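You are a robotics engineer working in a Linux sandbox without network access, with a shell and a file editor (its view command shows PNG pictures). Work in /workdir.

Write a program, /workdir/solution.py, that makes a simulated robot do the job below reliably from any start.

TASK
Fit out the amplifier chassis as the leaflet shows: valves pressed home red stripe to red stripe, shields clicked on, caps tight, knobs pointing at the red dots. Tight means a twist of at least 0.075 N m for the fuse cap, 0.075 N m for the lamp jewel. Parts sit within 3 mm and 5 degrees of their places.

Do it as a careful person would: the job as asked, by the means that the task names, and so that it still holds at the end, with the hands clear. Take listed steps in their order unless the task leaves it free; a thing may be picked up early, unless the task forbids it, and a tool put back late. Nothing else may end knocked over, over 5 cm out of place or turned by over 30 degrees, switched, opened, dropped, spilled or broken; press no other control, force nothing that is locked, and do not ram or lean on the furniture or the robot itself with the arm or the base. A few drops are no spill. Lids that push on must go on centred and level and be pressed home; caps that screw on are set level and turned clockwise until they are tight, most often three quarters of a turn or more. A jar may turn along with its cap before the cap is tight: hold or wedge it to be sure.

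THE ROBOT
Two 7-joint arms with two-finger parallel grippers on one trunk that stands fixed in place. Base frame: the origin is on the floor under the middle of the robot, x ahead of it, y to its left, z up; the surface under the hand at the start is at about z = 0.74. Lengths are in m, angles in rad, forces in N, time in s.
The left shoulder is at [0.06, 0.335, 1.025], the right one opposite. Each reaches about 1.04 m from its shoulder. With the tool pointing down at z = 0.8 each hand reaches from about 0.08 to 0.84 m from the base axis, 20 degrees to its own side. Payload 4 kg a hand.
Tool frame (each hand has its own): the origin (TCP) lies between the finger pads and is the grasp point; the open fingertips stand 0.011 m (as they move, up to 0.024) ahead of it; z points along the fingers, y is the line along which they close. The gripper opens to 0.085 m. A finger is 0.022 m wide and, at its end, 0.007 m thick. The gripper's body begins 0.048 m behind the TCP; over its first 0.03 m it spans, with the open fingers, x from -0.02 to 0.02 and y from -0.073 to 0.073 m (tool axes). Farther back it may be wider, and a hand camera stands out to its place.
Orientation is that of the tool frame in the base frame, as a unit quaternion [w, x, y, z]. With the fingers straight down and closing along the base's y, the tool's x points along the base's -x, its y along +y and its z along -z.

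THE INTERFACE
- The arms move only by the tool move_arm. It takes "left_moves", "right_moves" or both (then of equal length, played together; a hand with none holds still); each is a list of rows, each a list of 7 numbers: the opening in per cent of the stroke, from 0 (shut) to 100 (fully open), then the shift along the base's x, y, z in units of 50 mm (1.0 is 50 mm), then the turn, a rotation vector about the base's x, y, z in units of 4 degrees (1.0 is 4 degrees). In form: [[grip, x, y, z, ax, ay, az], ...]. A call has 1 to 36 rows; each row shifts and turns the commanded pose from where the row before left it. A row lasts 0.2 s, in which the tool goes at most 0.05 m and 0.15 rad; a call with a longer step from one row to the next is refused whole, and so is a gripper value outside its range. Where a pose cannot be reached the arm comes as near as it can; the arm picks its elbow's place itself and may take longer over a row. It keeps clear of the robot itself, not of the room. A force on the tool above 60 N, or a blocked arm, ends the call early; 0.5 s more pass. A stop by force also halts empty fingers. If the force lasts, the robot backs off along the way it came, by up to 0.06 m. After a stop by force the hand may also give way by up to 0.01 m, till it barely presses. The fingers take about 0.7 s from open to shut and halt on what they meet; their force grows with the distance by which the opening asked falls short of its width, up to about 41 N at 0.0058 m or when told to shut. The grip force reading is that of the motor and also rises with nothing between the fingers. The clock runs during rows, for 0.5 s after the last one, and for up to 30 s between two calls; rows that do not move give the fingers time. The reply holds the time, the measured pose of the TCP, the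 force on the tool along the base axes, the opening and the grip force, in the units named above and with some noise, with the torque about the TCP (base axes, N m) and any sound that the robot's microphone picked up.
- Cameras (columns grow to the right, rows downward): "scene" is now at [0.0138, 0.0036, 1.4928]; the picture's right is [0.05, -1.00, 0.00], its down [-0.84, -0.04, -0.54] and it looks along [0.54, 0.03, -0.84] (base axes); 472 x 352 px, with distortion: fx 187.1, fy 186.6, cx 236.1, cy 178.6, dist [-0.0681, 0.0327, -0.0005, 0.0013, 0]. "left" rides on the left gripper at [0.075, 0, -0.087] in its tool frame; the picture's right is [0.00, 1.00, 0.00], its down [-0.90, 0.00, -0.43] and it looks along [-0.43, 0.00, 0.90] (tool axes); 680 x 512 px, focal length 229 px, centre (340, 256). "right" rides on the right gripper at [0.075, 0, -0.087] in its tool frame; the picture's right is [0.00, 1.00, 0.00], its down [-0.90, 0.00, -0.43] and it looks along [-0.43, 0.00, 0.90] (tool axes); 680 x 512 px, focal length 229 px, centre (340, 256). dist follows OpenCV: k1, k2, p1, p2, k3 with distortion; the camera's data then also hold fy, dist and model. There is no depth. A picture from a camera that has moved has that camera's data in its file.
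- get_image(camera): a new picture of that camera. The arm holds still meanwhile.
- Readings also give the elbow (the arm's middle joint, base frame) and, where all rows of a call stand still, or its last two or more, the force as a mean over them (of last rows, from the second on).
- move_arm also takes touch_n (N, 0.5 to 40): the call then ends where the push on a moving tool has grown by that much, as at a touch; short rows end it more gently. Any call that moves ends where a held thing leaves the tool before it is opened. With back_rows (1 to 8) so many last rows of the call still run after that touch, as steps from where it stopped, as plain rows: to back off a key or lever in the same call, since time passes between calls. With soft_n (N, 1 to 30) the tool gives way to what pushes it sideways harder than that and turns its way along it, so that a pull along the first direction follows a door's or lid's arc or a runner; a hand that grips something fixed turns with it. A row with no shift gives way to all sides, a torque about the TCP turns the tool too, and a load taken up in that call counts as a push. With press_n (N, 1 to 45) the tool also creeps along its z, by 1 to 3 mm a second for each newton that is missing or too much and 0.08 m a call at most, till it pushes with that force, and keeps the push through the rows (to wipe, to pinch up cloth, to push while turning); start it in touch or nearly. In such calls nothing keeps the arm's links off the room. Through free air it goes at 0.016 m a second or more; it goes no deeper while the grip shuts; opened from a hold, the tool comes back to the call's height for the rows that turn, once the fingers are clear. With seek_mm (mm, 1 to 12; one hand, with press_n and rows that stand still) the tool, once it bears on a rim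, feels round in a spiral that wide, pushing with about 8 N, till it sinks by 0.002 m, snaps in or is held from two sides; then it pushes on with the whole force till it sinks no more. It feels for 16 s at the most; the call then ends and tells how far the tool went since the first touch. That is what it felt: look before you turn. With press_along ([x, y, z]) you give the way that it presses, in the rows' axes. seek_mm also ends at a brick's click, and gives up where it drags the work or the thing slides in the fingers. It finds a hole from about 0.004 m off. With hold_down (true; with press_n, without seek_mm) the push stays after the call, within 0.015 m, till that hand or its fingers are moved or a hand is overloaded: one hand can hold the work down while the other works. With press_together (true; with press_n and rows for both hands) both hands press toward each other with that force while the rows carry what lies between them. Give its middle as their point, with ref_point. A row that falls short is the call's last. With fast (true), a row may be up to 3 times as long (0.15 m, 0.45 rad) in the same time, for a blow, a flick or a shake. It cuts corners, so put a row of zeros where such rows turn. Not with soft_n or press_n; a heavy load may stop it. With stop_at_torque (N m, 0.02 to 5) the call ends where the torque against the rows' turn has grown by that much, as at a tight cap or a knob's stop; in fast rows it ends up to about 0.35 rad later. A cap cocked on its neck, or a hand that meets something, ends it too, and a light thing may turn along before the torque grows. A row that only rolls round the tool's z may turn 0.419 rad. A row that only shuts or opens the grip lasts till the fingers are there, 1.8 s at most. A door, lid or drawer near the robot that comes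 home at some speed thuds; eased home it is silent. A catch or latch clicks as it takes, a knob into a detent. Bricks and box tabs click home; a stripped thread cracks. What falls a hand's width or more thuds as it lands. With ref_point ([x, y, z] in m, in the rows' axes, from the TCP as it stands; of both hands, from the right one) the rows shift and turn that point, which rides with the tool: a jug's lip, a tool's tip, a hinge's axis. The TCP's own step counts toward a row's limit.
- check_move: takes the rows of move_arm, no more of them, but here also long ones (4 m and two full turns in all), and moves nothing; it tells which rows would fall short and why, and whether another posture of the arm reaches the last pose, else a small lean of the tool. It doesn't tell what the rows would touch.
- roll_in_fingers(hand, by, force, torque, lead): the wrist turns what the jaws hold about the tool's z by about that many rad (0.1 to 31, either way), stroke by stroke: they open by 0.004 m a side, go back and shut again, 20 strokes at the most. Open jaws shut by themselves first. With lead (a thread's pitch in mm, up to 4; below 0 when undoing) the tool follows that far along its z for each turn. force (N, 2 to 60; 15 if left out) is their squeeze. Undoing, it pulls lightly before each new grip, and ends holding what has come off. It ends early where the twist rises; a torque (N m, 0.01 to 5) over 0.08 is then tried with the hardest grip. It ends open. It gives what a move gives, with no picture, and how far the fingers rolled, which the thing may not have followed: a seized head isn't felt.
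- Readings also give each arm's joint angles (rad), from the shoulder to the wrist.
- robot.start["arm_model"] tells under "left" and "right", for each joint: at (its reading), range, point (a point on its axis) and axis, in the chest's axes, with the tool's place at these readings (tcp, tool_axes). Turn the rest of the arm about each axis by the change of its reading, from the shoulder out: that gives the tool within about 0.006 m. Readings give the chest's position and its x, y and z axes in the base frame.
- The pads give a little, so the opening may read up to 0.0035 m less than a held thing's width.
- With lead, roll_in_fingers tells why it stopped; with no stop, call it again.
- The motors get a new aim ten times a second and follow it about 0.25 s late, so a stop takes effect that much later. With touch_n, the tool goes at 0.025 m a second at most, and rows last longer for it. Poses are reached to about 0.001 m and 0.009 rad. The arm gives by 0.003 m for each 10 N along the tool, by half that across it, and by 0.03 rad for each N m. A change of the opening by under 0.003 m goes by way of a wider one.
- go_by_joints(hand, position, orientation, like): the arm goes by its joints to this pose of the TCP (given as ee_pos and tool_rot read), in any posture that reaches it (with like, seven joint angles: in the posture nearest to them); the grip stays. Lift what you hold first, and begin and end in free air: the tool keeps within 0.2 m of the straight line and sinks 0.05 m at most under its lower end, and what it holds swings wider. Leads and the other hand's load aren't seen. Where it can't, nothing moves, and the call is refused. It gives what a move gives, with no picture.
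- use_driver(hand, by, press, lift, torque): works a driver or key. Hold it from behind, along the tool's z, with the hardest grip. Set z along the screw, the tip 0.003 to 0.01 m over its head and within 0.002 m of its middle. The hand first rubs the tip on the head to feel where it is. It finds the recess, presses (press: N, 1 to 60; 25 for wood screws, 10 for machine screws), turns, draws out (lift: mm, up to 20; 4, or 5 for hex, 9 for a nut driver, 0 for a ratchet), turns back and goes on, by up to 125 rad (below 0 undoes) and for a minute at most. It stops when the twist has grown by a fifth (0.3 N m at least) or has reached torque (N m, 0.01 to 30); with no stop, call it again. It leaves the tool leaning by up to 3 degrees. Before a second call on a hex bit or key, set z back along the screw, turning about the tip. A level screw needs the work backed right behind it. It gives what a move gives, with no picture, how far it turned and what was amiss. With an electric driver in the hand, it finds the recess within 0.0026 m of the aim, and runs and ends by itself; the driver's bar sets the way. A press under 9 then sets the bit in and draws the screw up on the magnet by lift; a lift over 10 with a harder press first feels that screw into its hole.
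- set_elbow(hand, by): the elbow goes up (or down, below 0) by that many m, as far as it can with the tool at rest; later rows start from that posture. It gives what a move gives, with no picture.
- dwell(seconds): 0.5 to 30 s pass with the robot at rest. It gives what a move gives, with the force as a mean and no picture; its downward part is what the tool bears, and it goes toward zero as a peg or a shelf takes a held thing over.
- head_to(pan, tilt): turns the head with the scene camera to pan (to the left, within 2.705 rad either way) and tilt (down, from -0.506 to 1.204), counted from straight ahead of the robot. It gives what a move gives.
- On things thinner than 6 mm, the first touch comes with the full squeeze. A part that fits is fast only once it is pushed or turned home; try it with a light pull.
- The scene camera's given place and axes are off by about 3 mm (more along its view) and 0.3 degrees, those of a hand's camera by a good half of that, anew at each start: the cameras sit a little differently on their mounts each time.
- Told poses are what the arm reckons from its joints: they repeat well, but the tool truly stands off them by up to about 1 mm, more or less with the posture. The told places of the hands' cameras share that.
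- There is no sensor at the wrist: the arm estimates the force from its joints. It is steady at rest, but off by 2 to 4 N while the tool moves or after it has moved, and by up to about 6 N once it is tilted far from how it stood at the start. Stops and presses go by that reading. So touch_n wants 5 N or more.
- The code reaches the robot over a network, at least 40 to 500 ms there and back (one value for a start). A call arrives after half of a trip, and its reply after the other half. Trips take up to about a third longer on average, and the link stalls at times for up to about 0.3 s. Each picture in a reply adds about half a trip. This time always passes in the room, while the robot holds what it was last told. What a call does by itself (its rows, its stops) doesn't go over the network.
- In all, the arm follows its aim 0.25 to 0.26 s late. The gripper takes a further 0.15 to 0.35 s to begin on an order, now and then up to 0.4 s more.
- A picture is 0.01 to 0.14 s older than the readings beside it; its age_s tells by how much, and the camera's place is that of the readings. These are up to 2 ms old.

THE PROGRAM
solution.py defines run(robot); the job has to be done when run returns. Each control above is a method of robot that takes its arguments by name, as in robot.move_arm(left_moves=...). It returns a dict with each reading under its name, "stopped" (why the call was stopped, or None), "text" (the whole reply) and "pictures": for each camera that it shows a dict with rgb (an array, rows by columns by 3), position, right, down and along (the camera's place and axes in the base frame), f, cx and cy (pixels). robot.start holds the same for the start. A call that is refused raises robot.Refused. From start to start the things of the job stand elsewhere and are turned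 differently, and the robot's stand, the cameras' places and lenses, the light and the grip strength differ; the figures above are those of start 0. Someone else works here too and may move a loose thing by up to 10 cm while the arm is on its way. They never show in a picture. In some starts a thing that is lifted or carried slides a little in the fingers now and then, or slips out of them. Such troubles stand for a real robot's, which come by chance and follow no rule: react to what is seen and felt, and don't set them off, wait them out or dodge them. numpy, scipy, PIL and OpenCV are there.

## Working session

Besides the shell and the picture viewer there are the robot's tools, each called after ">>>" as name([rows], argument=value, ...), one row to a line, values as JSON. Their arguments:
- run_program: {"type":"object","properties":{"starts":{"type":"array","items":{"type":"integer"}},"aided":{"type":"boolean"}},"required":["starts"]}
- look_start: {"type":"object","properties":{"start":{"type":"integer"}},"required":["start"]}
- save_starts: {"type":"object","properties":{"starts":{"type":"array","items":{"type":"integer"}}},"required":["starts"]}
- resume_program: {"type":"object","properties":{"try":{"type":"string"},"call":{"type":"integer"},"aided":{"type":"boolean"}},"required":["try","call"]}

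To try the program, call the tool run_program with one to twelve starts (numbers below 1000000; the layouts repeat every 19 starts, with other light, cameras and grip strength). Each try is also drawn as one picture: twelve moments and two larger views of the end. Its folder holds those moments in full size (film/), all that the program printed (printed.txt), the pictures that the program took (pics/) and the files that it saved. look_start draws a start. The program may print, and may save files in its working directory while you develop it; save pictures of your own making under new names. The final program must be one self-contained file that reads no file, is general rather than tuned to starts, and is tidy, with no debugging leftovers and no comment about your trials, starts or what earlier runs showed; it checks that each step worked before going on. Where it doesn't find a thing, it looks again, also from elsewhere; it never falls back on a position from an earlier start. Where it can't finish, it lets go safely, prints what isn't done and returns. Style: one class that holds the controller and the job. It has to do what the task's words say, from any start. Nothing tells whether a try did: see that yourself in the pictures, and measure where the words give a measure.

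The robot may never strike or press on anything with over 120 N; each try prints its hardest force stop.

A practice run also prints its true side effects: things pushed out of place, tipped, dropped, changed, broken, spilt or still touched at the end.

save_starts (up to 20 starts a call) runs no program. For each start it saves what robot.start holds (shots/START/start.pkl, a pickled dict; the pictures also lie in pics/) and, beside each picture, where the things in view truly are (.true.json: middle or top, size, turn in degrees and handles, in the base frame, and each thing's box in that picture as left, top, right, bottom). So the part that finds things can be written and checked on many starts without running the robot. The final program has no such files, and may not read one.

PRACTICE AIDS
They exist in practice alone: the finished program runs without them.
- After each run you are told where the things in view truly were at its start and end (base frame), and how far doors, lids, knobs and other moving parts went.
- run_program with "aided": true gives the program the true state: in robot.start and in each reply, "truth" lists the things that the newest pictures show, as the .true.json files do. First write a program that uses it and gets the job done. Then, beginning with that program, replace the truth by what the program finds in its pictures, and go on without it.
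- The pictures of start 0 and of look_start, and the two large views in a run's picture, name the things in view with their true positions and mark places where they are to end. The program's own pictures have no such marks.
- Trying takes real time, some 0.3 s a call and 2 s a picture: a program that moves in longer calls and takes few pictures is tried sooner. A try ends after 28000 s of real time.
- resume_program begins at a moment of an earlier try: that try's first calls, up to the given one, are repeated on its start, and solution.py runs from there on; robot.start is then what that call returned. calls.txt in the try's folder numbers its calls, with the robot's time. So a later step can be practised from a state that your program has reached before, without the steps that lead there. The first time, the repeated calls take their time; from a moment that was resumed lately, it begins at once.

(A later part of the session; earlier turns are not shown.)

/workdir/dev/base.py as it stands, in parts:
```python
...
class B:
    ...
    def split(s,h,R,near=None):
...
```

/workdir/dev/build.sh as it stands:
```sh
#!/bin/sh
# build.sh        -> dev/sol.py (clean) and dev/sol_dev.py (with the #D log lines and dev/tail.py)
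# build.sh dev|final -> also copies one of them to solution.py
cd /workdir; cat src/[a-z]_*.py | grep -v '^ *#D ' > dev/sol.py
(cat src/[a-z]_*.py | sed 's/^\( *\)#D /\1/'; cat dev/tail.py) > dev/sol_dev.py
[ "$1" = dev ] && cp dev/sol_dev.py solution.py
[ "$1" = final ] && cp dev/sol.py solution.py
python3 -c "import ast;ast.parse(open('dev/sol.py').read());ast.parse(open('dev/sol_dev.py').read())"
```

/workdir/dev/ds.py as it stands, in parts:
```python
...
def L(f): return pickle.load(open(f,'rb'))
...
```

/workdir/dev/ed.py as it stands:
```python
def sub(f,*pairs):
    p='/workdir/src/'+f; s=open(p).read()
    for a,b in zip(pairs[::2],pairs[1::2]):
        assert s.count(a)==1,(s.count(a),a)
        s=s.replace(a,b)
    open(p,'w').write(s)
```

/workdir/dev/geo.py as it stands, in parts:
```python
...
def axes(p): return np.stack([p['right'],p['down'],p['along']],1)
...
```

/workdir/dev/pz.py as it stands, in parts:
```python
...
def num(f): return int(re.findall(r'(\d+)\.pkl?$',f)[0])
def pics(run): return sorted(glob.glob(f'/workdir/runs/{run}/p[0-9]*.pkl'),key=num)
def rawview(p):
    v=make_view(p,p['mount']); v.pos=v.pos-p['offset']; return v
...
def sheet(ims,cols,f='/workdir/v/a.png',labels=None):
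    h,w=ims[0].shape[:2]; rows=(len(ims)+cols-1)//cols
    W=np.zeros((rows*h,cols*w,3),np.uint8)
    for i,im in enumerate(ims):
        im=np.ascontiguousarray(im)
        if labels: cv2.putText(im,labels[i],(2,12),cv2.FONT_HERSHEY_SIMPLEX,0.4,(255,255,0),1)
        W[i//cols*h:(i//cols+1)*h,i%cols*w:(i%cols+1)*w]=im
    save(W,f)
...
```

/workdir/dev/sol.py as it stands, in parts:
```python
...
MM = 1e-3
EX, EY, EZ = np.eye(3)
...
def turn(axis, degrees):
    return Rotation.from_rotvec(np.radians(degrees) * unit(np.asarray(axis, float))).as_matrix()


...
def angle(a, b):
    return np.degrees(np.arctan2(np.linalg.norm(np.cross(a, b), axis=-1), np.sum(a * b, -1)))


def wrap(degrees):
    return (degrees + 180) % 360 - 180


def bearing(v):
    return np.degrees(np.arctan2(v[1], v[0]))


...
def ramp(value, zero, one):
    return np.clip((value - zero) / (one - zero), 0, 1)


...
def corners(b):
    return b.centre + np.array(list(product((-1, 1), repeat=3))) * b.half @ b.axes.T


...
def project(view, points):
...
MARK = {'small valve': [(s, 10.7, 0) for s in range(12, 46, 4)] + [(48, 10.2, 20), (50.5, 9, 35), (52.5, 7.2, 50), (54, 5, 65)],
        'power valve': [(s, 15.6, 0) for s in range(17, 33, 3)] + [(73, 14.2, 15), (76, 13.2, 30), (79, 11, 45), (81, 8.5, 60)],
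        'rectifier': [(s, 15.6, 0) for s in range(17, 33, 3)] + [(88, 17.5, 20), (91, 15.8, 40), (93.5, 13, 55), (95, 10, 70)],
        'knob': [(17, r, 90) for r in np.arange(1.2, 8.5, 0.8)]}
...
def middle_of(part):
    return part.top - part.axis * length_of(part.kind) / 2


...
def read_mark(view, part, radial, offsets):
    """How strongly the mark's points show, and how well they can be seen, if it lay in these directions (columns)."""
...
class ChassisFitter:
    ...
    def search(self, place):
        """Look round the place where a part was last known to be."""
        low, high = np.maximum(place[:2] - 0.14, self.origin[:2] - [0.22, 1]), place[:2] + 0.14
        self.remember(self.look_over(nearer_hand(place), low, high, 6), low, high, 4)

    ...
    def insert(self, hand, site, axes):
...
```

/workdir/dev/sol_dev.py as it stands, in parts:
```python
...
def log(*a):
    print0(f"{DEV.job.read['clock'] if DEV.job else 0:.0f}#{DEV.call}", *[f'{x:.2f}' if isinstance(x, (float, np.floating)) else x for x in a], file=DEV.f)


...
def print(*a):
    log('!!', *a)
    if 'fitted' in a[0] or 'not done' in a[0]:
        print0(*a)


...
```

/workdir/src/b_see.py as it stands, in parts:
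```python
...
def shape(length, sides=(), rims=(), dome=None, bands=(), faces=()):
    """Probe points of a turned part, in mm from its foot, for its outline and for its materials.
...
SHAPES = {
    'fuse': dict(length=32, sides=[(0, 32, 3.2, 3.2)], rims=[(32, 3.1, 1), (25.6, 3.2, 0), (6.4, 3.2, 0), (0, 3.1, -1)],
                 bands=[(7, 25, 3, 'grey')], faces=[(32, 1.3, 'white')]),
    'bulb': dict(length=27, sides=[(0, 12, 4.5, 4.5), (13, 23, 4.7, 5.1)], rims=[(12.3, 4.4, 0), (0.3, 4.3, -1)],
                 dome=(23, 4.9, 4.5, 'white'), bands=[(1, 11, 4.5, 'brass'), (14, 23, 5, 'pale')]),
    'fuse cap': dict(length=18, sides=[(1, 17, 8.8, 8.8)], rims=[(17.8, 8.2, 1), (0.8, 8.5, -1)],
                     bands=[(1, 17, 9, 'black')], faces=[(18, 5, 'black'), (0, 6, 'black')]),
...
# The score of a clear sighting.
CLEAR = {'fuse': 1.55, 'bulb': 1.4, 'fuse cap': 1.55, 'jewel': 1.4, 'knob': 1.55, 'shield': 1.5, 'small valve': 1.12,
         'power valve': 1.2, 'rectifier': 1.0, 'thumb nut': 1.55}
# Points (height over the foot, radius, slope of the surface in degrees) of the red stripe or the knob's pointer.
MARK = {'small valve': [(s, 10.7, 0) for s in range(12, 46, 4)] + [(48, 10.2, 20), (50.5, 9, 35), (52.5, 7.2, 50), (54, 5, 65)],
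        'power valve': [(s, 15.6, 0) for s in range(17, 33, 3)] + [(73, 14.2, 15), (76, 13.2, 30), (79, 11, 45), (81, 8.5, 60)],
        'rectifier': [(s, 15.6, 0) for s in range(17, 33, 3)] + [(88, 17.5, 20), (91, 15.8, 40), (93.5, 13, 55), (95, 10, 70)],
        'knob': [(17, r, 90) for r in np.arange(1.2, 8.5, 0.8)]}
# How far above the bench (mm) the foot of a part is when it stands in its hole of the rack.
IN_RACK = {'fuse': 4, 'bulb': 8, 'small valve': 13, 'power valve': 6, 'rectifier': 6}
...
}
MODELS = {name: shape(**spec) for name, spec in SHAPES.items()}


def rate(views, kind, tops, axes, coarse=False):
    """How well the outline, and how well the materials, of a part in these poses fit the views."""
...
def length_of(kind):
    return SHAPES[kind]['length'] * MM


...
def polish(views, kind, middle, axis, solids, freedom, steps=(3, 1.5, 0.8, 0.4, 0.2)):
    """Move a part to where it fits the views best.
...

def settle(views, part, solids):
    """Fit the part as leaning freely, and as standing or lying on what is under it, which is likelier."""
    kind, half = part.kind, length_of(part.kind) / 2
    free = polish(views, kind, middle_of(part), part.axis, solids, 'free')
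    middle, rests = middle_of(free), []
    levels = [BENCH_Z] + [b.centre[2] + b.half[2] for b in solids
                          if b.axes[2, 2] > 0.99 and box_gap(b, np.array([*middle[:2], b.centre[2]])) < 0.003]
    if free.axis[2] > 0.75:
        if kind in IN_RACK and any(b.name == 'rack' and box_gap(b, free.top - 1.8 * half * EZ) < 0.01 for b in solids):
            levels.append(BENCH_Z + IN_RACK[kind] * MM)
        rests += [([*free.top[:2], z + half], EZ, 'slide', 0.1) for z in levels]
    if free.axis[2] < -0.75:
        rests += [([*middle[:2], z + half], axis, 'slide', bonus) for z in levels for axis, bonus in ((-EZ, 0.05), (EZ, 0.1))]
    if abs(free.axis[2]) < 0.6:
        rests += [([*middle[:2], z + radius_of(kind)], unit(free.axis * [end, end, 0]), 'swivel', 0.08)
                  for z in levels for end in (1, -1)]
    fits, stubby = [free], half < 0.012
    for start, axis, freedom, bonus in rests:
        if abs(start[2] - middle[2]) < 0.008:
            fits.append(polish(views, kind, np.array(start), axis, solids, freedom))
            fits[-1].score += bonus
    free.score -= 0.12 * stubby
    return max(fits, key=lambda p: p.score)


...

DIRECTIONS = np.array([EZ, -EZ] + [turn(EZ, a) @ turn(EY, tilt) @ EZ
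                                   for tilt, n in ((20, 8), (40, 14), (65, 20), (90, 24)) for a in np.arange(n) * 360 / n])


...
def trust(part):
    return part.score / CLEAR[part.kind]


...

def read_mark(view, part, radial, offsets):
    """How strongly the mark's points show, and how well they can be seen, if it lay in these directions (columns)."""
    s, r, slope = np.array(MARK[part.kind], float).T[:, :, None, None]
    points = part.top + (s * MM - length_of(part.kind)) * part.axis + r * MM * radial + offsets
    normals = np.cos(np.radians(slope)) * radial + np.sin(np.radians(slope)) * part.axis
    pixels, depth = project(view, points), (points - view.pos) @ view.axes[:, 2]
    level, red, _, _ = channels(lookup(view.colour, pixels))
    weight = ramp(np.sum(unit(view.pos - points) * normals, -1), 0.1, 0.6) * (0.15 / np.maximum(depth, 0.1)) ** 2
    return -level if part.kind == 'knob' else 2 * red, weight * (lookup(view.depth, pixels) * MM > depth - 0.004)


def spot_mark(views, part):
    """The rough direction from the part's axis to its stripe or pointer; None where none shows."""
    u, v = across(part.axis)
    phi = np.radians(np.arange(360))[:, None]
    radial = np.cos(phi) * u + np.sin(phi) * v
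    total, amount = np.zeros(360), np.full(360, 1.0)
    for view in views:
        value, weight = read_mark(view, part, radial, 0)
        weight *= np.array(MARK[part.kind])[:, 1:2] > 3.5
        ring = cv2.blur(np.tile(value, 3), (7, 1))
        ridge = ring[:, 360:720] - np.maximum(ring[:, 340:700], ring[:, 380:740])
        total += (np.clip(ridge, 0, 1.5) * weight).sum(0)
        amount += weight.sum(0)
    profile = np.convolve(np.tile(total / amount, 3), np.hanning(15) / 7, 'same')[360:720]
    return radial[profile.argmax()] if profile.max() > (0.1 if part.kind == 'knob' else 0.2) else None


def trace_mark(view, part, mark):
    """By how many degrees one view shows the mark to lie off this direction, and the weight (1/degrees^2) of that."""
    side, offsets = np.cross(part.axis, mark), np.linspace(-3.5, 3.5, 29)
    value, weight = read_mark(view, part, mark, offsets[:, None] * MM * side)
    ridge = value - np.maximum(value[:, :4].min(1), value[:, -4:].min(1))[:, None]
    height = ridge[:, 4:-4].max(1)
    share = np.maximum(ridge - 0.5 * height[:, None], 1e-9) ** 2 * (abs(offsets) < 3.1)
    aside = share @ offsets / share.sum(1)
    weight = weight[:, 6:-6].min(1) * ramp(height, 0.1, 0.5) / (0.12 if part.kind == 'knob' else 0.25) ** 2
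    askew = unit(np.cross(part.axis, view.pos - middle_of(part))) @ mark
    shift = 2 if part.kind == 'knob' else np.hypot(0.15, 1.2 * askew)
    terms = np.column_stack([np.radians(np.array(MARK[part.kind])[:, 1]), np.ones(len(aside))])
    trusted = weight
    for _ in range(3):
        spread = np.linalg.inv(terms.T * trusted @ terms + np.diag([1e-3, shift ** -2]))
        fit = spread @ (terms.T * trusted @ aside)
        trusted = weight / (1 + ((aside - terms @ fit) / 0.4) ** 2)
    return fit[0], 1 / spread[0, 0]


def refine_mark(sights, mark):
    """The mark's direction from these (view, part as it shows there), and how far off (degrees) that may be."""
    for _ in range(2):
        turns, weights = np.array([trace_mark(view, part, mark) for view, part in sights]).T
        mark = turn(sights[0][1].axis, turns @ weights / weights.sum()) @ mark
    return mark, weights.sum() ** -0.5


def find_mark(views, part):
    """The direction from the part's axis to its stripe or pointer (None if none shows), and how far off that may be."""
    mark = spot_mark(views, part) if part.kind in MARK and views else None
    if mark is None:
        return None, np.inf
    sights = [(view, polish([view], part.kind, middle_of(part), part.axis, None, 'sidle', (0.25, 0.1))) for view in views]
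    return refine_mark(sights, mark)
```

```bash
cd /workdir/dev && export OMP_NUM_THREADS=1 OPENBLAS_NUM_THREADS=1 && cat > q18.py <<'E'
from pz import *
import sol
np.set_printoptions(precision=2,suppress=True,linewidth=250)
def asides(view,part,mark,pts):
    MARK[part.kind]=pts
    side, offsets = np.cross(part.axis, mark), np.linspace(-3.5, 3.5, 29)
    value, weight = sol.read_mark(view, part, mark, offsets[:, None] * MM * side)
    ridge = value - np.maximum(value[:, :4].min(1), value[:, -4:].min(1))[:, None]
    height = ridge[:, 4:-4].max(1)
    share = np.maximum(ridge - 0.5 * height[:, None], 1e-9) ** 2 * (abs(offsets) < 3.1)
    return share @ offsets / share.sum(1),height
for key in ('oct','nov'):
  E=[]
  for n,V,s,t in L(f'../v/{key}.pk'):
    tm=turn(EZ,t['yaw']-90)@EX
    for v in V:
        az=wrap(bearing(v.pos-s.top)-bearing(tm)); el=90-angle(v.pos-s.top,EZ)
        if abs(az)>25 or t['centre'][2]>middle_of(s)[2]+.002: continue
        if key=='oct': a,h=asides(v,s,tm,[(x,15.8,0) for x in (18,20,22,24)]); b,g=asides(v,s,s.mark,[(x,16.2,0) for x in (3,5,7,9)]); r=15.8
        else: a,h=asides(v,s,tm,[(x,10.8,0) for x in (13,15,17,19)]); b,g=asides(v,s,s.mark,[(x,12.5,0) for x in (-3,-1.5,0,1.5)]); r=10.8
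        d=np.degrees((np.median(a)-np.median(b))/r); E.append((d,np.degrees(np.median(a)/r)))
        if key=='oct' or abs(d)>2: print(n,s.kind[:3],t['yaw'],t['tilt'],f'az{az:.0f} el{el:.0f}',a,f'{h.mean():.1f}',b,f'{g.mean():.1f} -> {d:.1f}',(np.array(t['centre'])-middle_of(s))[:2]*1000)
  print(key,np.sqrt((np.array(E)**2).mean(0)))
E
python3 q18.py
```

```text
start10#678 pow -91.0 3 az-2 el56 [0.55 0.57 0.51 0.38] 1.1 [0.38 0.34 0.34 0.36] 0.7 -> 0.7 [ 0.92 -0.25]
start10#678 pow -91.0 3 az2 el31 [0.81 1.01 0.91 1.06] 1.7 [0.41 0.37 0.37 0.39] 1.4 -> 2.1 [ 0.92 -0.25]
start10#689 pow -91.0 3 az1 el33 [0.25 0.29 0.27 0.28] 1.7 [-0.01 -0.01 -0.02 -0.05] 1.4 -> 1.1 [ 0.92 -0.25]
start10#689 pow -91.0 3 az2 el33 [0.5  0.5  0.51 0.58] 1.5 [0.25 0.21 0.17 0.21] 1.3 -> 1.1 [ 0.92 -0.25]
start10#708 pow -90.0 0 az2 el56 [0.03 0.06 0.1  0.08] 1.1 [0.05 0.05 0.07 0.04] 0.7 -> 0.1 [-1.08  0.75]
start10#708 pow -90.0 0 az-2 el31 [-0.19 -0.19 -0.22 -0.21] 1.7 [ 0.04  0.03 -0.    0.02] 1.2 -> -0.8 [-1.08  0.75]
start10#745 pow -90.0 1 az-2 el42 [0.5  0.67 0.78 0.75] 1.5 [0.41 0.43 0.43 0.46] 1.2 -> 1.0 [-0.13 -0.25]
start10#779 rec -90.0 0 az-5 el53 [0.43 0.49 0.62 0.64] 0.9 [0.5  0.46 0.47 0.5 ] 0.8 -> 0.3 [-0.03 -0.25]
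start12#652 pow -89.0 2 az-5 el35 [-0.19 -0.01 -0.02 -0.03] 1.6 [ 0.03  0.09  0.06 -0.06] 0.9 -> -0.3 [ 1.43 -0.23]
start12#690 pow -91.0 0 az3 el58 [0.34 0.37 0.39 0.37] 1.5 [0.04 0.04 0.02 0.01] 1.3 -> 1.2 [ 0.52 -0.23]
start12#727 rec -92.0 1 az-13 el65 [ 0.08 -0.04 -0.15 -0.22] 0.8 [0.28 0.21 0.13 0.06] 0.8 -> -1.0 [ 0.33 -0.23]
start12#736 rec -92.0 1 az-11 el54 [ 0.09 -0.02 -0.11 -0.23] 0.8 [0.16 0.11 0.14 0.07] 0.8 -> -0.7 [ 0.33 -0.23]
start12#736 rec -92.0 1 az9 el50 [ 0.4   0.29  0.05 -0.08] 1.1 [-0.14 -0.14 -0.14 -0.12] 0.9 -> 1.1 [ 0.33 -0.23]
start13#692 pow -90.0 1 az-6 el55 [0.17 0.19 0.16 0.13] 1.2 [0.16 0.15 0.16 0.14] 1.1 -> 0.0 [ 0.67 -0.55]
start13#692 pow -90.0 1 az-8 el62 [0.2  0.2  0.25 0.32] 1.3 [0.34 0.31 0.3  0.32] 1.2 -> -0.3 [ 0.67 -0.55]
start13#692 pow -90.0 1 az-4 el29 [0.51 0.62 0.58 0.6 ] 1.7 [0.28 0.26 0.29 0.32] 1.5 -> 1.1 [ 0.67 -0.55]
start13#727 pow -90.0 0 az-2 el55 [0.05 0.22 0.38 0.38] 1.3 [0.1  0.02 0.05 0.03] 1.3 -> 0.9 [-0.17 -0.55]
start13#761 rec -90.0 1 az-2 el50 [0.43 0.47 0.56 0.49] 0.9 [0.03 0.05 0.07 0.07] 1.1 -> 1.5 [-0.5  -1.55]
start17#549 pow -90.0 2 az4 el56 [ 0.18  0.15  0.09 -0.  ] 1.2 [-0.01  0.05  0.06  0.07] 0.7 -> 0.2 [ 0.52 -1.32]
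start17#549 pow -90.0 2 az-9 el65 [-0.41 -0.49 -0.54 -0.56] 1.3 [-0.3  -0.34 -0.37 -0.37] 1.0 -> -0.6 [ 0.52 -1.32]
start17#549 pow -90.0 2 az-4 el31 [-0.44 -0.52 -0.47 -0.5 ] 1.7 [-0.3  -0.32 -0.34 -0.34] 1.2 -> -0.6 [ 0.52 -1.32]
start17#561 pow -90.0 2 az-6 el54 [-0.24 -0.09  0.13  0.22] 1.3 [0.16 0.12 0.05 0.02] 1.0 -> -0.2 [ 0.52 -1.32]
start17#561 pow -90.0 2 az-15 el56 [ 0.04 -0.06 -0.07 -0.  ] 1.2 [0.47 0.35 0.35 0.34] 0.9 -> -1.4 [ 0.52 -1.32]
start17#597 pow -90.0 1 az5 el51 [0.17 0.24 0.36 0.51] 1.2 [-0.05 -0.01  0.    0.02] 0.8 -> 1.1 [-0.45 -2.32]
start17#633 rec -90.0 0 az25 el20 [0.52 0.4  0.37 0.48] 1.0 [-0.07 -0.06  0.    0.05] 1.1 -> 1.7 [-0.42 -1.32]
start17#633 rec -90.0 0 az2 el54 [-0.07 -0.02  0.03  0.04] 0.9 [-0.1  -0.07 -0.06 -0.04] 0.8 -> 0.2 [-0.42 -1.32]
start18#561 pow -94.0 1 az4 el31 [ 0.06 -0.16 -0.13 -0.15] 1.7 [-0.25 -0.26 -0.23 -0.22] 1.4 -> 0.4 [-0.06  0.26]
start18#561 pow -94.0 1 az-1 el51 [ 0.23  0.01 -0.09 -0.14] 1.6 [-0.13 -0.16 -0.17 -0.14] 1.3 -> 0.4 [-0.06  0.26]
start18#573 pow -94.0 1 az3 el31 [0.36 0.1  0.18 0.08] 1.9 [0.36 0.33 0.31 0.29] 1.1 -> -0.6 [-0.06  0.26]
start18#573 pow -94.0 1 az3 el59 [ 0.31  0.03 -0.13 -0.18] 1.4 [0.07 0.11 0.03 0.05] 0.9 -> -0.4 [-0.06  0.26]
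start18#591 pow -89.0 1 az-17 el58 [-0.52 -0.51 -0.5  -0.41] 1.1 [ 0.11 -0.01 -0.08 -0.16] 0.7 -> -1.6 [0.94 0.26]
start18#591 pow -89.0 1 az1 el55 [0.02 0.02 0.07 0.06] 1.5 [0.12 0.15 0.16 0.19] 1.0 -> -0.4 [0.94 0.26]
start18#626 pow -91.0 1 az-4 el41 [-0.02 -0.02  0.03  0.13] 1.8 [-0.11 -0.17 -0.19 -0.19] 1.7 -> 0.7 [ 0.92 -0.74]
start18#659 rec -90.0 2 az-8 el54 [-0.13 -0.13  0.06  0.26] 1.0 [-0.03 -0.05 -0.06 -0.08] 0.9 -> 0.1 [ 1.97 -0.74]
start18#670 rec -90.0 2 az1 el31 [0.12 0.15 0.23 0.4 ] 1.0 [-0.05 -0.06 -0.06 -0.05] 1.0 -> 0.9 [ 1.97 -0.74]
start18#670 rec -90.0 2 az0 el59 [-0.01  0.06  0.12  0.22] 0.9 [0.09 0.05 0.08 0.09] 0.7 -> 0.0 [ 1.97 -0.74]
start8#568 pow -94.0 0 az5 el61 [0.83 0.7  0.44 0.2 ] 0.9 [0.19 0.17 0.18 0.18] 0.7 -> 1.4 [0.14 1.12]
start8#568 pow -94.0 0 az-7 el64 [0.85 0.68 0.52 0.37] 1.3 [0.36 0.36 0.34 0.34] 1.1 -> 0.9 [0.14 1.12]
start8#605 pow -90.0 0 az-2 el65 [0.43 0.38 0.37 0.34] 1.4 [0.51 0.5  0.5  0.51] 1.3 -> -0.5 [0.01 1.12]
start8#640 rec -90.0 0 az10 el70 [0.62 0.67 0.73 0.74] 1.0 [0.51 0.54 0.56 0.58] 0.9 -> 0.5 [0.29 1.12]
oct [0.91 1.38]
start1#308 sma -100.0 2 az7 el41 [0.83 0.63 0.41 0.26] 1.1 [0. 0. 0. 0.] 0.0 -> 2.7 [0.81 0.88]
start1#317 sma -100.0 2 az4 el64 [0.99 0.79 0.67 0.59] 1.1 [ 0.   -2.12  0.    0.48] 0.0 -> 3.9 [0.81 0.88]
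start1#336 sma -92.0 1 az23 el61 [0.64 0.75 0.87 0.99] 1.0 [-0.58  0.   -1.12 -1.04] 0.0 -> 8.6 [-0.19 -0.12]
start1#369 sma -90.0 1 az12 el58 [0.47 0.58 0.6  0.64] 1.2 [-0.62 -0.62 -0.5  -0.25] 0.0 -> 6.1 [-0.21  0.88]
start10#304 sma -94.0 0 az17 el60 [0.67 0.7  0.74 0.78] 0.9 [-2.5  -2.37 -1.62 -1.25] 0.0 -> 14.4 [-1.26  0.75]
start10#304 sma -94.0 0 az4 el32 [0.45 0.23 0.16 0.08] 1.4 [ 2.12  1.56 -0.36 -0.81] 0.1 -> -2.2 [-1.26  0.75]
start10#313 sma -94.0 0 az5 el67 [ 0.1   0.02 -0.07 -0.08] 1.3 [-0.62  0.67 -0.39 -0.94] 0.1 -> 2.6 [-1.26  0.75]
start10#366 sma -91.0 1 az5 el53 [0.88 0.91 0.93 0.9 ] 1.2 [-0.47  0.11  0.84  0.93] 0.1 -> 2.3 [-1.22 -0.25]
start10#517 sma -103.0 0 az4 el56 [0.52 0.63 0.61 0.56] 1.1 [-2.87 -3.    1.19  0.  ] 0.0 -> 10.7 [-1.18  0.75]
start10#517 sma -103.0 0 az10 el53 [0.6  0.65 0.62 0.55] 1.0 [-1.39 -2.98 -3.   -2.75] 0.0 -> 18.4 [-1.18  0.75]
start10#535 sma -91.0 2 az4 el61 [0.55 0.48 0.45 0.41] 1.2 [0.  0.  0.  1.5] 0.0 -> 2.4 [-0.18  0.75]
start12#344 sma -103.0 2 az16 el45 [-0.05 -0.06 -0.17 -0.23] 0.9 [0.5  1.32 2.25 0.  ] 0.0 -> -5.4 [0.71 0.77]
start12#353 sma -103.0 2 az1 el59 [-0.21 -0.31 -0.32 -0.31] 1.2 [-1.38 -1.75 -1.75 -1.75] 0.0 -> 7.6 [0.71 0.77]
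start12#353 sma -103.0 2 az4 el55 [-0.45 -0.55 -0.63 -0.63] 1.3 [ 0.66  0.12  0.25 -0.09] 0.0 -> -4.1 [0.71 0.77]
start12#373 sma -91.0 1 az2 el40 [-0.1  -0.15 -0.2  -0.29] 1.3 [0.75 0.5  0.75 1.5 ] 0.0 -> -4.9 [-0.29 -0.23]
start12#489 sma -90.0 2 az-1 el31 [-0.07  0.11  0.21  0.21] 1.3 [-2.13 -2.25 -2.62  2.37] 0.0 -> 12.4 [ 0.62 -1.23]
start13#459 sma -90.0 1 az9 el59 [0.54 0.62 0.66 0.72] 1.3 [-0.75 -1.25 -1.   -1.12] 0.0 -> 9.0 [ 0.27 -0.55]
start13#459 sma -90.0 1 az3 el42 [0.37 0.39 0.32 0.28] 1.3 [-0.1   0.06 -1.87 -1.75] 0.0 -> 6.8 [ 0.27 -0.55]
start13#550 sma -89.0 2 az-1 el40 [-0.36 -0.39 -0.39 -0.41] 0.9 [-0.38  0.    0.    0.  ] 0.0 -> -2.1 [ 0.99 -0.55]
start17#305 sma -90.0 1 az-3 el33 [-0.54 -0.46 -0.39 -0.36] 1.3 [0.25 0.87 0.   0.  ] 0.0 -> -2.9 [-0.55 -1.32]
start17#339 sma -91.0 0 az3 el57 [0.04 0.1  0.13 0.14] 1.2 [ 0.17 -0.75 -0.6  -0.77] 0.0 -> 4.2 [-0.53 -1.32]
start17#374 sma -88.0 4 az-12 el35 [-0.76 -0.46 -0.4  -0.4 ] 1.0 [0. 0. 0. 0.] 0.0 -> -2.3 [ 1.5  -1.32]
start17#374 sma -88.0 4 az2 el66 [-0.59 -0.51 -0.38 -0.32] 1.3 [ 0.75  0.38  0.12 -0.5 ] 0.0 -> -3.7 [ 1.5  -1.32]
start17#383 sma -88.0 4 az3 el56 [-0.05  0.08  0.19  0.26] 1.2 [-0.37 -2.12 -0.69 -1.25] 0.0 -> 5.9 [ 1.5  -1.32]
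start17#383 sma -88.0 4 az-6 el54 [-0.4  -0.31 -0.3  -0.26] 1.3 [ 2.5   0.   -3.   -2.75] 0.0 -> 5.7 [ 1.5  -1.32]
start18#296 sma -89.0 2 az-0 el40 [-0.4  -0.35 -0.32 -0.26] 1.4 [ 0.   -2.87  1.62  0.1 ] 0.0 -> -2.0 [-0.16  0.26]
start18#332 sma -87.0 2 az-3 el54 [-0.15 -0.08 -0.06 -0.  ] 1.5 [0.   1.17 0.88 0.04] 0.0 -> -2.8 [ 0.87 -0.74]
start18#395 sma -90.0 1 az-0 el57 [-0.24 -0.23 -0.25 -0.3 ] 1.4 [0.62 0.5  0.5  0.  ] 0.0 -> -3.9 [0.89 0.26]
start8#335 sma -92.0 1 az2 el59 [0.24 0.25 0.26 0.22] 1.1 [0.37 1.   1.   1.25] 0.0 -> -4.0 [-0.39  1.12]
start8#335 sma -92.0 1 az0 el44 [0.66 0.62 0.57 0.61] 1.6 [-1.75 -2.   -0.75  0.  ] 0.0 -> 9.9 [-0.39  1.12]
start8#372 sma -90.0 1 az-0 el43 [0.14 0.12 0.16 0.26] 1.0 [-1.05 -1.25  2.5  -1.24] 0.1 -> 6.9 [-0.14  0.12]
start8#429 sma -92.0 1 az13 el63 [-0.33 -0.32 -0.32 -0.31] 1.3 [-1.62 -1.25 -1.12 -1.25] 0.0 -> 4.9 [-0.27  0.12]
nov [5.93 2.23]
```

```bash
cd /workdir/dev && export OMP_NUM_THREADS=1 OPENBLAS_NUM_THREADS=1 && cat > /tmp/e1.py <<'E'
import sys; sys.path.insert(0,'/workdir/dev')
from ed import sub
sub('b_see.py',
"""    'bulb': dict(length=27, sides=[(0, 12, 4.5, 4.5), (13, 23, 4.7, 5.1)], rims=[(12.3, 4.4, 0), (0.3, 4.3, -1)],
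                 dome=(23, 4.9, 4.5, 'white'), bands=[(1, 11, 4.5, 'brass'), (14, 23, 5, 'pale')]),
""","""    'bulb': dict(length=27, sides=[(0, 12, 4.5, 4.5), (13, 22, 4.8, 5.2)],
                 rims=[(27, 3.2, 1), (12.3, 4.5, 0), (0.3, 4.3, -1)],
                 dome=(22, 5.1, 5, 'pale'), bands=[(1, 11, 4.5, 'brass'), (14, 23, 5, 'pale')]),
""",
"CLEAR = {'fuse': 1.55, 'bulb': 1.4, 'fuse cap': 1.55, 'jewel': 1.4, 'knob': 1.55,","CLEAR = {'fuse': 1.45, 'bulb': 1.35, 'fuse cap': 1.55, 'jewel': 1.4, 'knob': 1.48,",
"""MARK = {'small valve': [(s, 10.7, 0) for s in range(12, 46, 4)] + [(48, 10.2, 20), (50.5, 9, 35), (52.5, 7.2, 50), (54, 5, 65)],
        'power valve': [(s, 15.6, 0) for s in range(17, 33, 3)] + [(73, 14.2, 15), (76, 13.2, 30), (79, 11, 45), (81, 8.5, 60)],
        'rectifier': [(s, 15.6, 0) for s in range(17, 33, 3)] + [(88, 17.5, 20), (91, 15.8, 40), (93.5, 13, 55), (95, 10, 70)],
        'knob': [(17, r, 90) for r in np.arange(1.2, 8.5, 0.8)]}
""","""BASE_STRIPE = [(s, 15.8, 0) for s in range(17, 33, 3)]
SOCKET_STRIPE = [(s, 16.2, 0) for s in (3, 5, 7, 9)]
MARK = {'small valve': [(s, 10.8, 0) for s in range(12, 46, 4)]
                       + [(47.5, 10.6, 15), (49.7, 9.7, 30), (51.7, 8.3, 45), (52.9, 7, 55), (53.8, 5.5, 60)],
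        'power valve': BASE_STRIPE + [(73.3, 15.2, 20), (75.5, 14.3, 30), (77.5, 13.1, 35), (79.4, 11.6, 45),
                                      (81, 9.8, 55), (81.7, 8, 70), (82.2, 6.2, 75)],
        'rectifier': BASE_STRIPE + [(88.1, 18.6, 20), (90.1, 17.6, 30), (92, 16.1, 40), (93.6, 14.1, 50),
                                    (95.1, 11.9, 65), (95.7, 9.6, 80), (96, 7.4, 80)],
        'knob': [(17, r, 90) for r in np.arange(1.2, 8.5, 0.8)]}
""",
"""MODELS = {name: shape(**spec) for name, spec in SHAPES.items()}
""","""MODELS = {name: shape(**spec) for name, spec in SHAPES.items()}
MODELS['pins'] = shape(58, sides=[(1, 6, 5, 5), (1, 6, 2, 2)])
""",
'''def settle(views, part, solids):
    """Fit the part as leaning freely, and as standing or lying on what is under it, which is likelier."""
    kind, half = part.kind, length_of(part.kind) / 2
    free = polish(views, kind, middle_of(part), part.axis, solids, 'free')
''','''def appeal(views, part):
    """The score by which poses of one part are compared; it is the pins that tell a small valve's ends apart."""
    tipped = part.kind == 'small valve' and part.axis[2] < 0.75
    return part.score + (0.4 * rate(views, 'pins', part.top[None], part.axis[None])[0][0] - 0.1 if tipped else 0)


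def settle(views, part, solids):
    """Fit the part as leaning freely, and as standing or lying on what is under it, which is likelier."""
    kind, half = part.kind, length_of(part.kind) / 2
    ends = (1, -1) if part.axis[2] < 0.75 else (1,)
    free = max((polish(views, kind, middle_of(part), end * part.axis, solids, 'free') for end in ends),
               key=lambda p: appeal(views, p))
''',
"""    fits, stubby = [free], half < 0.012
""","""    fits = [free]
""",
"""    free.score -= 0.12 * stubby
    return max(fits, key=lambda p: p.score)
""","""    free.score -= 0.12 * (half < 0.02)
    return max(fits, key=lambda p: appeal(views, p))
""",
"""DIRECTIONS = np.array([EZ, -EZ] + [turn(EZ, a) @ turn(EY, tilt) @ EZ
                                   for tilt, n in ((20, 8), (40, 14), (65, 20), (90, 24)) for a in np.arange(n) * 360 / n])
""","""DIRECTIONS = np.array([turn(EZ, 360 * k / n) @ turn(EY, tilt) @ EZ
                       for tilt, n in ((0, 1), (20, 8), (40, 14), (65, 20), (90, 24), (115, 20), (140, 14), (180, 1))
                       for k in range(n)])
""",
'''def read_mark(view, part, radial, offsets):
    """How strongly the mark's points show, and how well they can be seen, if it lay in these directions (columns)."""
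    s, r, slope = np.array(MARK[part.kind], float).T[:, :, None, None]
''','''def read_mark(view, part, line, radial, offsets):
    """How strongly a line's points show, and how well they can be seen, if it lay in these directions (columns)."""
    s, r, slope = np.array(line, float).T[:, :, None, None]
''',
"read_mark(view, part, radial, 0)","read_mark(view, part, MARK[part.kind], radial, 0)",
'''def trace_mark(view, part, mark):
    """By how many degrees one view shows the mark to lie off this direction, and the weight (1/degrees^2) of that."""
    side, offsets = np.cross(part.axis, mark), np.linspace(-3.5, 3.5, 29)
    value, weight = read_mark(view, part, mark, offsets[:, None] * MM * side)
''','''def trace_line(view, part, line, mark):
    """How far (mm) a view shows each point of a line to lie aside from this direction, and how clearly."""
    side, offsets = np.cross(part.axis, mark), np.linspace(-3.5, 3.5, 29)
    value, weight = read_mark(view, part, line, mark, offsets[:, None] * MM * side)
''',
"""    aside = share @ offsets / share.sum(1)
    weight = weight[:, 6:-6].min(1) * ramp(height, 0.1, 0.5) / (0.12 if part.kind == 'knob' else 0.25) ** 2
""",'''    return share @ offsets / share.sum(1), weight[:, 6:-6].min(1) * ramp(height, 0.1, 0.5)


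def trace_mark(view, part, mark):
    """By how many degrees one view shows the mark to lie off this direction, and the weight (1/degrees^2) of that."""
    aside, weight = trace_line(view, part, MARK[part.kind], mark)
    weight = weight / (0.12 if part.kind == 'knob' else 0.25) ** 2
''',
"""    return refine_mark(sights, mark)
""",'''    return refine_mark(sights, mark)


def match_stripes(views, site, mark):
    """The direction of a seated octal valve's stripe, made finer by where it meets the stripe on the socket."""
    total, amount = 0, 0.3
    for view in views:
        if abs(wrap(bearing(view.pos - site.top) - bearing(mark))) < 25:
            valve, clear = trace_line(view, site, BASE_STRIPE[:4], mark)
            socket, plain = trace_line(view, site, SOCKET_STRIPE, site.mark)
            weight = min(3 * np.median(clear), 3 * np.median(plain), 1)
            total, amount = total + weight * (np.median(valve) - np.median(socket)) / BASE_STRIPE[0][1], amount + weight
    return turn(EZ, np.degrees(total / amount)) @ mark
''')
E
python3 /tmp/e1.py && sh build.sh && cat ds.py | head -20 && cat > q19.py <<'E'
from pz import *
np.set_printoptions(precision=1,suppress=True,linewidth=250)
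for key in ('oct','nov'):
    E=[]
    for n,V,s,t in L(f'../v/{key}.pk'):
        tm=turn(EZ,t['yaw']-90)@EX; m,sg=find_mark(V,s.part); m2=match_stripes(V,s,m) if key=='oct' else m
        E.append([wrap(bearing(x)-bearing(tm)) for x in (m,m2)])
    E=np.array(E); print(key,np.sqrt((E**2).mean(0)),abs(E).max(0),E[:,1])
for name,V,B,m,a in L('../v/lying.pk'):
    R=[settle(V,Record(kind='small valve',top=m+s*a*.029,axis=s*a),B) for s in (1,-1)]
    print(name,[f'{r.axis@a:.2f}/{trust(r):.2f}/{appeal(V,r)-r.score:.2f}' for r in R])
E
python3 q19.py
```

```text
import os
import sys,glob,pickle,os,time,numpy as np
sys.path.insert(0,'/workdir/dev')
from sol import *
def folder(k): return os.path.dirname(sorted(glob.glob(f'/workdir/runs/*_start{k}/sur_left0.pkl'))[-1])
from PIL import Image
np.set_printoptions(precision=2,suppress=True,linewidth=200)
def L(f): return pickle.load(open(f,'rb'))
C=L('/workdir/dev/C.pk'); T=L('/workdir/dev/T.pk')
N={'fuse':'fuse','pilot bulb':'bulb','fuse cap':'fuse cap','lamp jewel':'jewel','small valve':'small valve','valve shield':'shield','power valve':'power valve','rectifier valve':'rectifier','amplifier knob':'knob'}
def origin(k): o=C[k]['left'][1]; return np.array([o[0],o[1],.7965])
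def mount(k,h): return C[k][h][0]
def mk(p,m,boxes,dz=0):
    v=make_view(p,m); v.pos=v.pos-EZ*dz; return develop(v,boxes,hand_mask(v,p['tcp'],p['R'],p['width']),np.array([4.9,.19,.4]))
def simple_boxes(o): return [box('chassis',(-83,-152,-56),(95,152,0),o)]
def sviews(k,boxes=None,hands=('left','right')):
    return [mk(L(f'{folder(k)}/sur_{h}{i}.pkl'),mount(k,h),boxes or simple_boxes(origin(k)),C[k][h][1][2]-.7965) for h in hands for i in range(14)]
def save(a,f='/workdir/v/a.png'): Image.fromarray(np.clip(a,0,255).astype('uint8')).save(f)
oct [1.4 0.9] [3.1 1.8] [ 1.4  0.7 -0.5  1.   0.5 -1.3  1.2 -1.8  0.2  0.4  1.1  1.6 -0.4 -0.4  0.9  1.1  0.3 -0.5 -0.7  0.7 -0.8  0.9  1.4  0.2 -0.8]
nov [0.8 0.8] [2.2 2.2] [ 0.9  2.2 -0.2  0.8 -0.3  0.1  0.9  0.3  1.6  1.3 -0.2 -0.1  1.6 -0.6 -0.3 -0.1  1.2 -0.1 -0.1  0.1  0.9  0.2 -0.8  0.3 -0.1 -0.  -0.6  0.9  0.9 -0.4  0.5]
start1372 ['1.00/0.75/0.16', '1.00/0.75/0.16']
start8375 ['1.00/0.82/0.09', '1.00/0.82/0.09']
start10369 ['1.00/0.84/0.06', '1.00/0.84/0.06']
start10405 ['1.00/0.87/0.03', '1.00/0.87/0.03']
start10447 ['1.00/0.85/0.14', '1.00/0.85/0.14']
start13495 ['1.00/0.87/0.11', '1.00/0.87/0.11']
far1 ['1.00/0.63/0.04', '1.00/0.63/0.04']
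far8 ['1.00/0.72/0.04', '1.00/0.72/0.04']
far10 ['1.00/0.88/-0.06', '1.00/0.88/-0.06']
far13 ['1.00/0.79/0.03', '1.00/0.79/0.03']
far11 ['1.00/0.84/-0.04', '1.00/0.84/-0.04']
```

```bash
cd /workdir && python3 - <<'E'
import re,glob,collections
D=collections.defaultdict(list)
for f in sorted(glob.glob('runs/016*/log.txt')):
    kind=None;seq=''
    for l in open(f):
        m=re.search(r'hover ([a-z ]+)@',l)
        if m:
            if seq: D[kind].append(seq)
            kind=m[1];seq=''
        m=re.search(r'  (touch|press|seek) \[(.*?)\] (True|False)',l)
        if m: seq+=f"{m[1][0]}{float(m[2].split()[2]):.1f}{'*' if m[3]=='True' else ''}"
    D[kind].append(seq)
for k,v in D.items(): print(k,' '.join(v))
E
```

```text
bulb t-0.4* t0.2* t-0.2* t0.6* t-0.9p-1.2s-0.6* t-0.3* t10.3 t-0.3*
fuse t0.1p-0.0 t0.1p0.1 t-0.2p-0.3 t18.2s-0.2 t-0.2p-0.3 t17.5s-0.9 t-0.3p-0.4
jewel t2.1p2.1 t2.2p2.2 t1.5p1.5 t2.3p2.3 t2.0p1.9 t2.2p2.1 t2.4p2.4
fuse cap t2.6p2.5 t2.1p2.0 t2.1p2.1 t2.0p2.0 t1.9p1.9 t1.9p1.9 t2.0p2.0
small valve t5.0p-0.1* t4.8p-0.3* t2.9p2.3s2.1t2.0p1.5s1.1 t6.9p7.0s0.1* t4.5p-0.2* t3.1p-2.2* t3.9p-0.0* t3.4p-1.1* t-3.8p-16.7s-23.1 t3.8p-0.1* t3.7p-0.2* t4.7p-0.2* t6.0p-0.5* t4.4p0.1* t5.2p-0.1* t5.0p0.9* t5.2p0.2* t8.8p3.1* t4.9p0.2* t4.3p0.5* t4.2p0.1* t0.2p-4.8*
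shield t12.3s0.2* t-0.5* t0.8* t-0.1* t-0.6* t-0.5* t-0.3* t9.9s-0.4* t-0.3* t10.5s-0.4* t-0.2* t-0.4* t-0.6* t-0.5* t-0.4* t-0.1* t-0.5* t-0.7*
power valve t5.4p0.4* t4.7p0.3* t7.0p-0.1* t5.5p-0.6* t5.7p-0.1* t6.0p-0.1* t5.9p-0.3* t5.9p0.2* t6.4p1.1s-0.1* t7.9p-0.5* t13.7s-0.1* t14.4s0.5*
rectifier t5.5p0.1* t8.0p0.2* t6.0p0.2* t6.4p-0.3* t7.0p0.1* t5.1p-0.3*
knob t-0.5* t-0.3* t-0.8* t-0.7* t-0.3* t-1.8* t-0.2* t9.9s-0.4* t-0.5* t-0.8* t-0.3* t-0.3* t-0.3* t-0.1* t-0.3* t-0.2* t-0.4* t-0.3* t-2.6* t-0.2* t9.6s-0.6* t9.0p8.9s-1.2* t-0.2* t10.5s0.1*
```

```bash
cd /workdir && sed -n 7,75p runs/016_start7/log.txt | cut -c1-260
```

```text
152#125 survey right 14 [np.int64(204), np.int64(-218)] [-38 232 -46]
152#125    thumb nut[  39 -350  -51]0/1.10 thumb nut[ -17 -350  -51]0/1.08 thumb nut[  95 -350  -51]0/1.06 thumb nut[ -73 -350  -51]0/1.01 jewel[ 185 -300  -45]0/0.96 shield[  42 -190  -23]0/0.95 fuse cap[-178 -153  -47]0/0.92 knob[  10 -253  -48]0/0.89 shield
180#137 !! bulb: the bulb is not there
206#148 !! bulb: the bulb is not there
219#157 unclear right bulb@[-147 -394  -49] tilt 66 tr 0.62
219#157 !! bulb: the bulb is not plain to see
232#168 unclear left bulb@[-44 391 -52] tilt 90 tr 0.54
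232#168 !! bulb: the bulb is not plain to see
252#180 !! bulb: the bulb is not there
269#191 unclear left bulb@[-44 391 -52] tilt 90 tr 0.51
269#191 !! bulb: the bulb is not plain to see
282#200 unclear left bulb@[-45 391 -48] tilt 93 tr 0.54
282#200 !! bulb: the bulb is not plain to see
342#243 survey left 14 [np.int64(204), np.int64(-218)] [-38 230 -46]
342#243    rectifier[ 14 325 -38]90/1.06 small valve[-67 206 -14]0/1.02 small valve[-65 258 -14]0/1.00 power valve[201 295 -15]0/1.00 small valve[ -9 204 -14]0/0.99 power valve[ 49 202  -9]0/0.99 fuse[-125  260  -36]0/0.82 bulb[ 75 338 -51]78/0.68 bulb[-44 390
404#287 survey right 14 [np.int64(204), np.int64(-216)] [-38 230 -46]
404#287    thumb nut[ -17 -350  -51]0/1.03 thumb nut[  95 -350  -51]0/1.01 thumb nut[  39 -350  -51]0/0.99 thumb nut[ -73 -350  -51]0/0.99 knob[ -83 -205  -48]0/0.93 jewel[ 185 -300  -45]0/0.93 shield[  89 -205  -23]0/0.91 fuse cap[-178 -152  -47]0/0.91 knob[-
414#289   unwind right [-0.206, 0.426, 0.831, 1.709, -0.34, 1.157, 2.875]
417#290   unwound right [-0.949, 0.36, -0.222, 1.682, 0.087, 1.108, 2.449]
435#300 seen left bulb@[ 74 338 -52] tilt 90 tr 0.80 |err [ 0.6  0.3 -0.3] ttilt 88 sg inf was 0.68
435#300 grasp left slant 90 lay 11.37 [  -0.   -0. -165.]
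440#304   glimpse 0.62 bulb@[ 74 338 -52] tilt 90 tr 0.77 |err [ 0.7  0.2 -0.3] ttilt 88
447#308 !! bulb: the fingers missed the bulb
460#318 seen left bulb@[ 74 337 -51] tilt 81 tr 0.79 |err [ 1.1 -0.3  0.1] ttilt 88 sg inf was 0.80
460#318 grasp left slant 90 lay 10.02 [   2.5   -8.3 -163.5]
467#322   glimpse 0.69 bulb@[ 74 337 -52] tilt 80 tr 0.80 |err [ 1.1 -0.3 -0. ] ttilt 88
473#325 !! bulb: the fingers missed the bulb
488#335 unclear left bulb@[-44 391 -47] tilt 88 tr 0.50
488#335 !! bulb: the bulb is not plain to see
492#337   unwind left [-1.428, 0.525, -0.969, 1.662, 0.457, 1.199, 2.101]
495#338   unwound left [-0.956, 0.363, -0.23, 1.677, 0.093, 1.115, 2.445]
508#347 unclear right bulb@[-148 -395  -49] tilt 70 tr 0.51
508#347 !! bulb: the bulb is not plain to see
527#358 seen left bulb@[ 75 338 -52] tilt 90 tr 0.64 |err [ 1.2  0.2 -0.3] ttilt 88 sg inf was 0.64
527#358 grasp left slant 90 lay 11.70 [  -0.     0.  -165.7]
534#362   glimpse 0.56 bulb@[ 74 338 -52] tilt 90 tr 0.69 |err [ 1.2  0.4 -0.3] ttilt 88
539#365 !! bulb: the fingers missed the bulb
553#375 unclear left bulb@[-44 390 -52] tilt 90 tr 0.54
553#375 !! bulb: the bulb is not plain to see
573#386 !! bulb: the bulb is not there
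586#397 !! bulb: the bulb is not there
636#439 survey left 14 [np.int64(206), np.int64(-216)] [-38 232 -46]
636#439    rectifier[ 14 325 -38]90/1.04 small valve[-10 204 -14]0/1.03 small valve[-67 206 -14]0/1.02 power valve[ 48 202  -9]0/1.01 power valve[201 295 -15]0/1.00 small valve[-66 258 -14]0/0.99 fuse[-125  260  -36]0/0.78 bulb[ 74 338 -51]76/0.77 thumb nut[-1
694#483 survey right 14 [np.int64(206), np.int64(-216)] [-38 232 -46]
694#483    thumb nut[  39 -350  -51]0/1.05 thumb nut[ -17 -350  -51]0/1.04 thumb nut[ -73 -350  -51]0/1.03 thumb nut[  95 -350  -51]0/1.01 knob[  10 -254  -48]0/0.97 jewel[ 185 -299  -45]0/0.93 fuse cap[-178 -152  -47]0/0.93 shield[  42 -190  -23]0/0.91 knob[ 
723#494 seen left bulb@[ 74 337 -51] tilt 84 tr 0.82 |err [0.9 0.  0.3] ttilt 88 sg inf was 0.77
723#494 grasp left slant 90 lay 10.20 [  11.2   -2.7 -163.9]
731#498   glimpse 0.69 bulb@[ 74 337 -51] tilt 82 tr 0.82 |err [ 1.  -0.   0.1] ttilt 88
736#501   shut 9.70 32.60 off [-0.8  0.2 -0.5] F [-1.0, 0.5, 0.8]
739#502 on left lay 7.86 [  -0.    -0.2 -180. ]
747#505   down bulb@[-146   -1  -51] tilt 90 tr 1.00 above 1.86
755#509   unwind left [-1.368, 0.48, -0.855, 1.676, 0.391, 1.162, 2.164]
757#510   unwound left [-0.962, 0.365, -0.237, 1.676, 0.096, 1.117, 2.438]
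767#519 seen right bulb@[-147   -1  -51] tilt 82 tr 0.89 |err [0.1 1.1 0.5] ttilt 88 sg inf was 1.00
767#519 grasp right slant 90 pass 6.23 [-0.1 -8.5 -0.6]
777#523 !! bulb: the bulb seems to have been moved
801#535 !! bulb: the bulb is not there
822#553 search [-147   -1  -51] bulb@[-107   57  -50] tilt 81 tr 0.83 |err [0.3 0.  2. ] ttilt 88 bulb@[ -2 -62  20] tilt 72 tr 0.65
835#562 seen left bulb@[-107   59  -52] tilt 90 tr 0.92 |err [ 0.7  1.2 -0.3] ttilt 88 sg inf was 0.83
835#562 push left [-103   38  -28] [  0.  -17.5  42.5] [-32.5  35.4   0. ]
878#588 search [-148   71   15] bulb@[-163   96  -50] tilt 74 tr 0.79 |err [0.7 0.4 1.1] ttilt 88 bulb@[ -2 -62  20] tilt 72 tr 0.65
907#600 seen right bulb@[-163   96  -51] tilt 75 tr 0.77 |err [1.2 1.1 0.8] ttilt 88 sg inf was 0.79
907#600 grasp right slant 45 insert 7.25 [-30.2   0.8 -91.5]
912#604   glimpse 0.61 bulb@[-163   97  -50] tilt 72 tr 0.78 |err [1.1 1.2 1.5] ttilt 88
918#607   shut 9.70 33.10 off [0.4 0.8 0.3] F [2.6, -3.1, 1.1]
920#608 on right insert 3.78 [ 28.9  34.4 -40. ]
926#611   hover bulb@[-58 -72  36] tilt 0 tr 0.78 |err [0.5 0.3 0.9] ttilt 18 marks 8 [-0.2 -0.   0. ]
928#613   touch [-0.1  0.3 10.3] False [-1.7, -1.2, 4.9]
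928#614   > move_arm {'press_n': 10, 'seek_mm': 3} stopped in row 6 (right hand): the held thing left the tool; the commanded pose is now the measured one ['the right tool went since the first touch: [0.0044, -0.0032, -0.0047]']
```

```bash
cd /workdir/dev && export OMP_NUM_THREADS=1 OPENBLAS_NUM_THREADS=1 && sed -n '305,309p;323,326p;363,366p' ../runs/016_start7/calls.txt | cut -c1-420; cat > q20.py <<'E'
from pz import *
run='016_start7'; S=L('../runs/016_start7/grasp_300.pk'); F=[f for f in pics(run) if 290<num(f)<=304]; ims=[]
for f in F[-4:]:
    p=L(f); v=rawview(p); im=np.ascontiguousarray(v.rgb)
    for b in S['boxes']:
        if b.name=='pedals':
            c=corners(b); c[:,1]=np.minimum(c[:,1],S['origin'][1]+.46)
            for i in range(8):
                for j in range(i):
                    if bin(i^j).count('1')==1 and min((c[[i,j]]-v.pos)@v.axes[:,2])>.02: cv2.line(im,*map(tuple,np.int32(project(v,c[[i,j]]))),(0,255,0),1)
    ims.append(im)
sheet(ims,2)
E
python3 q20.py
```

```text
305 442.1 s move_arm
306 443.4 s move_arm
307 445.4 s move_arm
308 447.2 s move_arm
309 447.9 s check_move
323 469.1 s move_arm
324 471.1 s move_arm
325 472.7 s move_arm
326 473.1 s check_move
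363 535.4 s move_arm
364 537.3 s move_arm
365 539.0 s move_arm
366 539.5 s check_move
```

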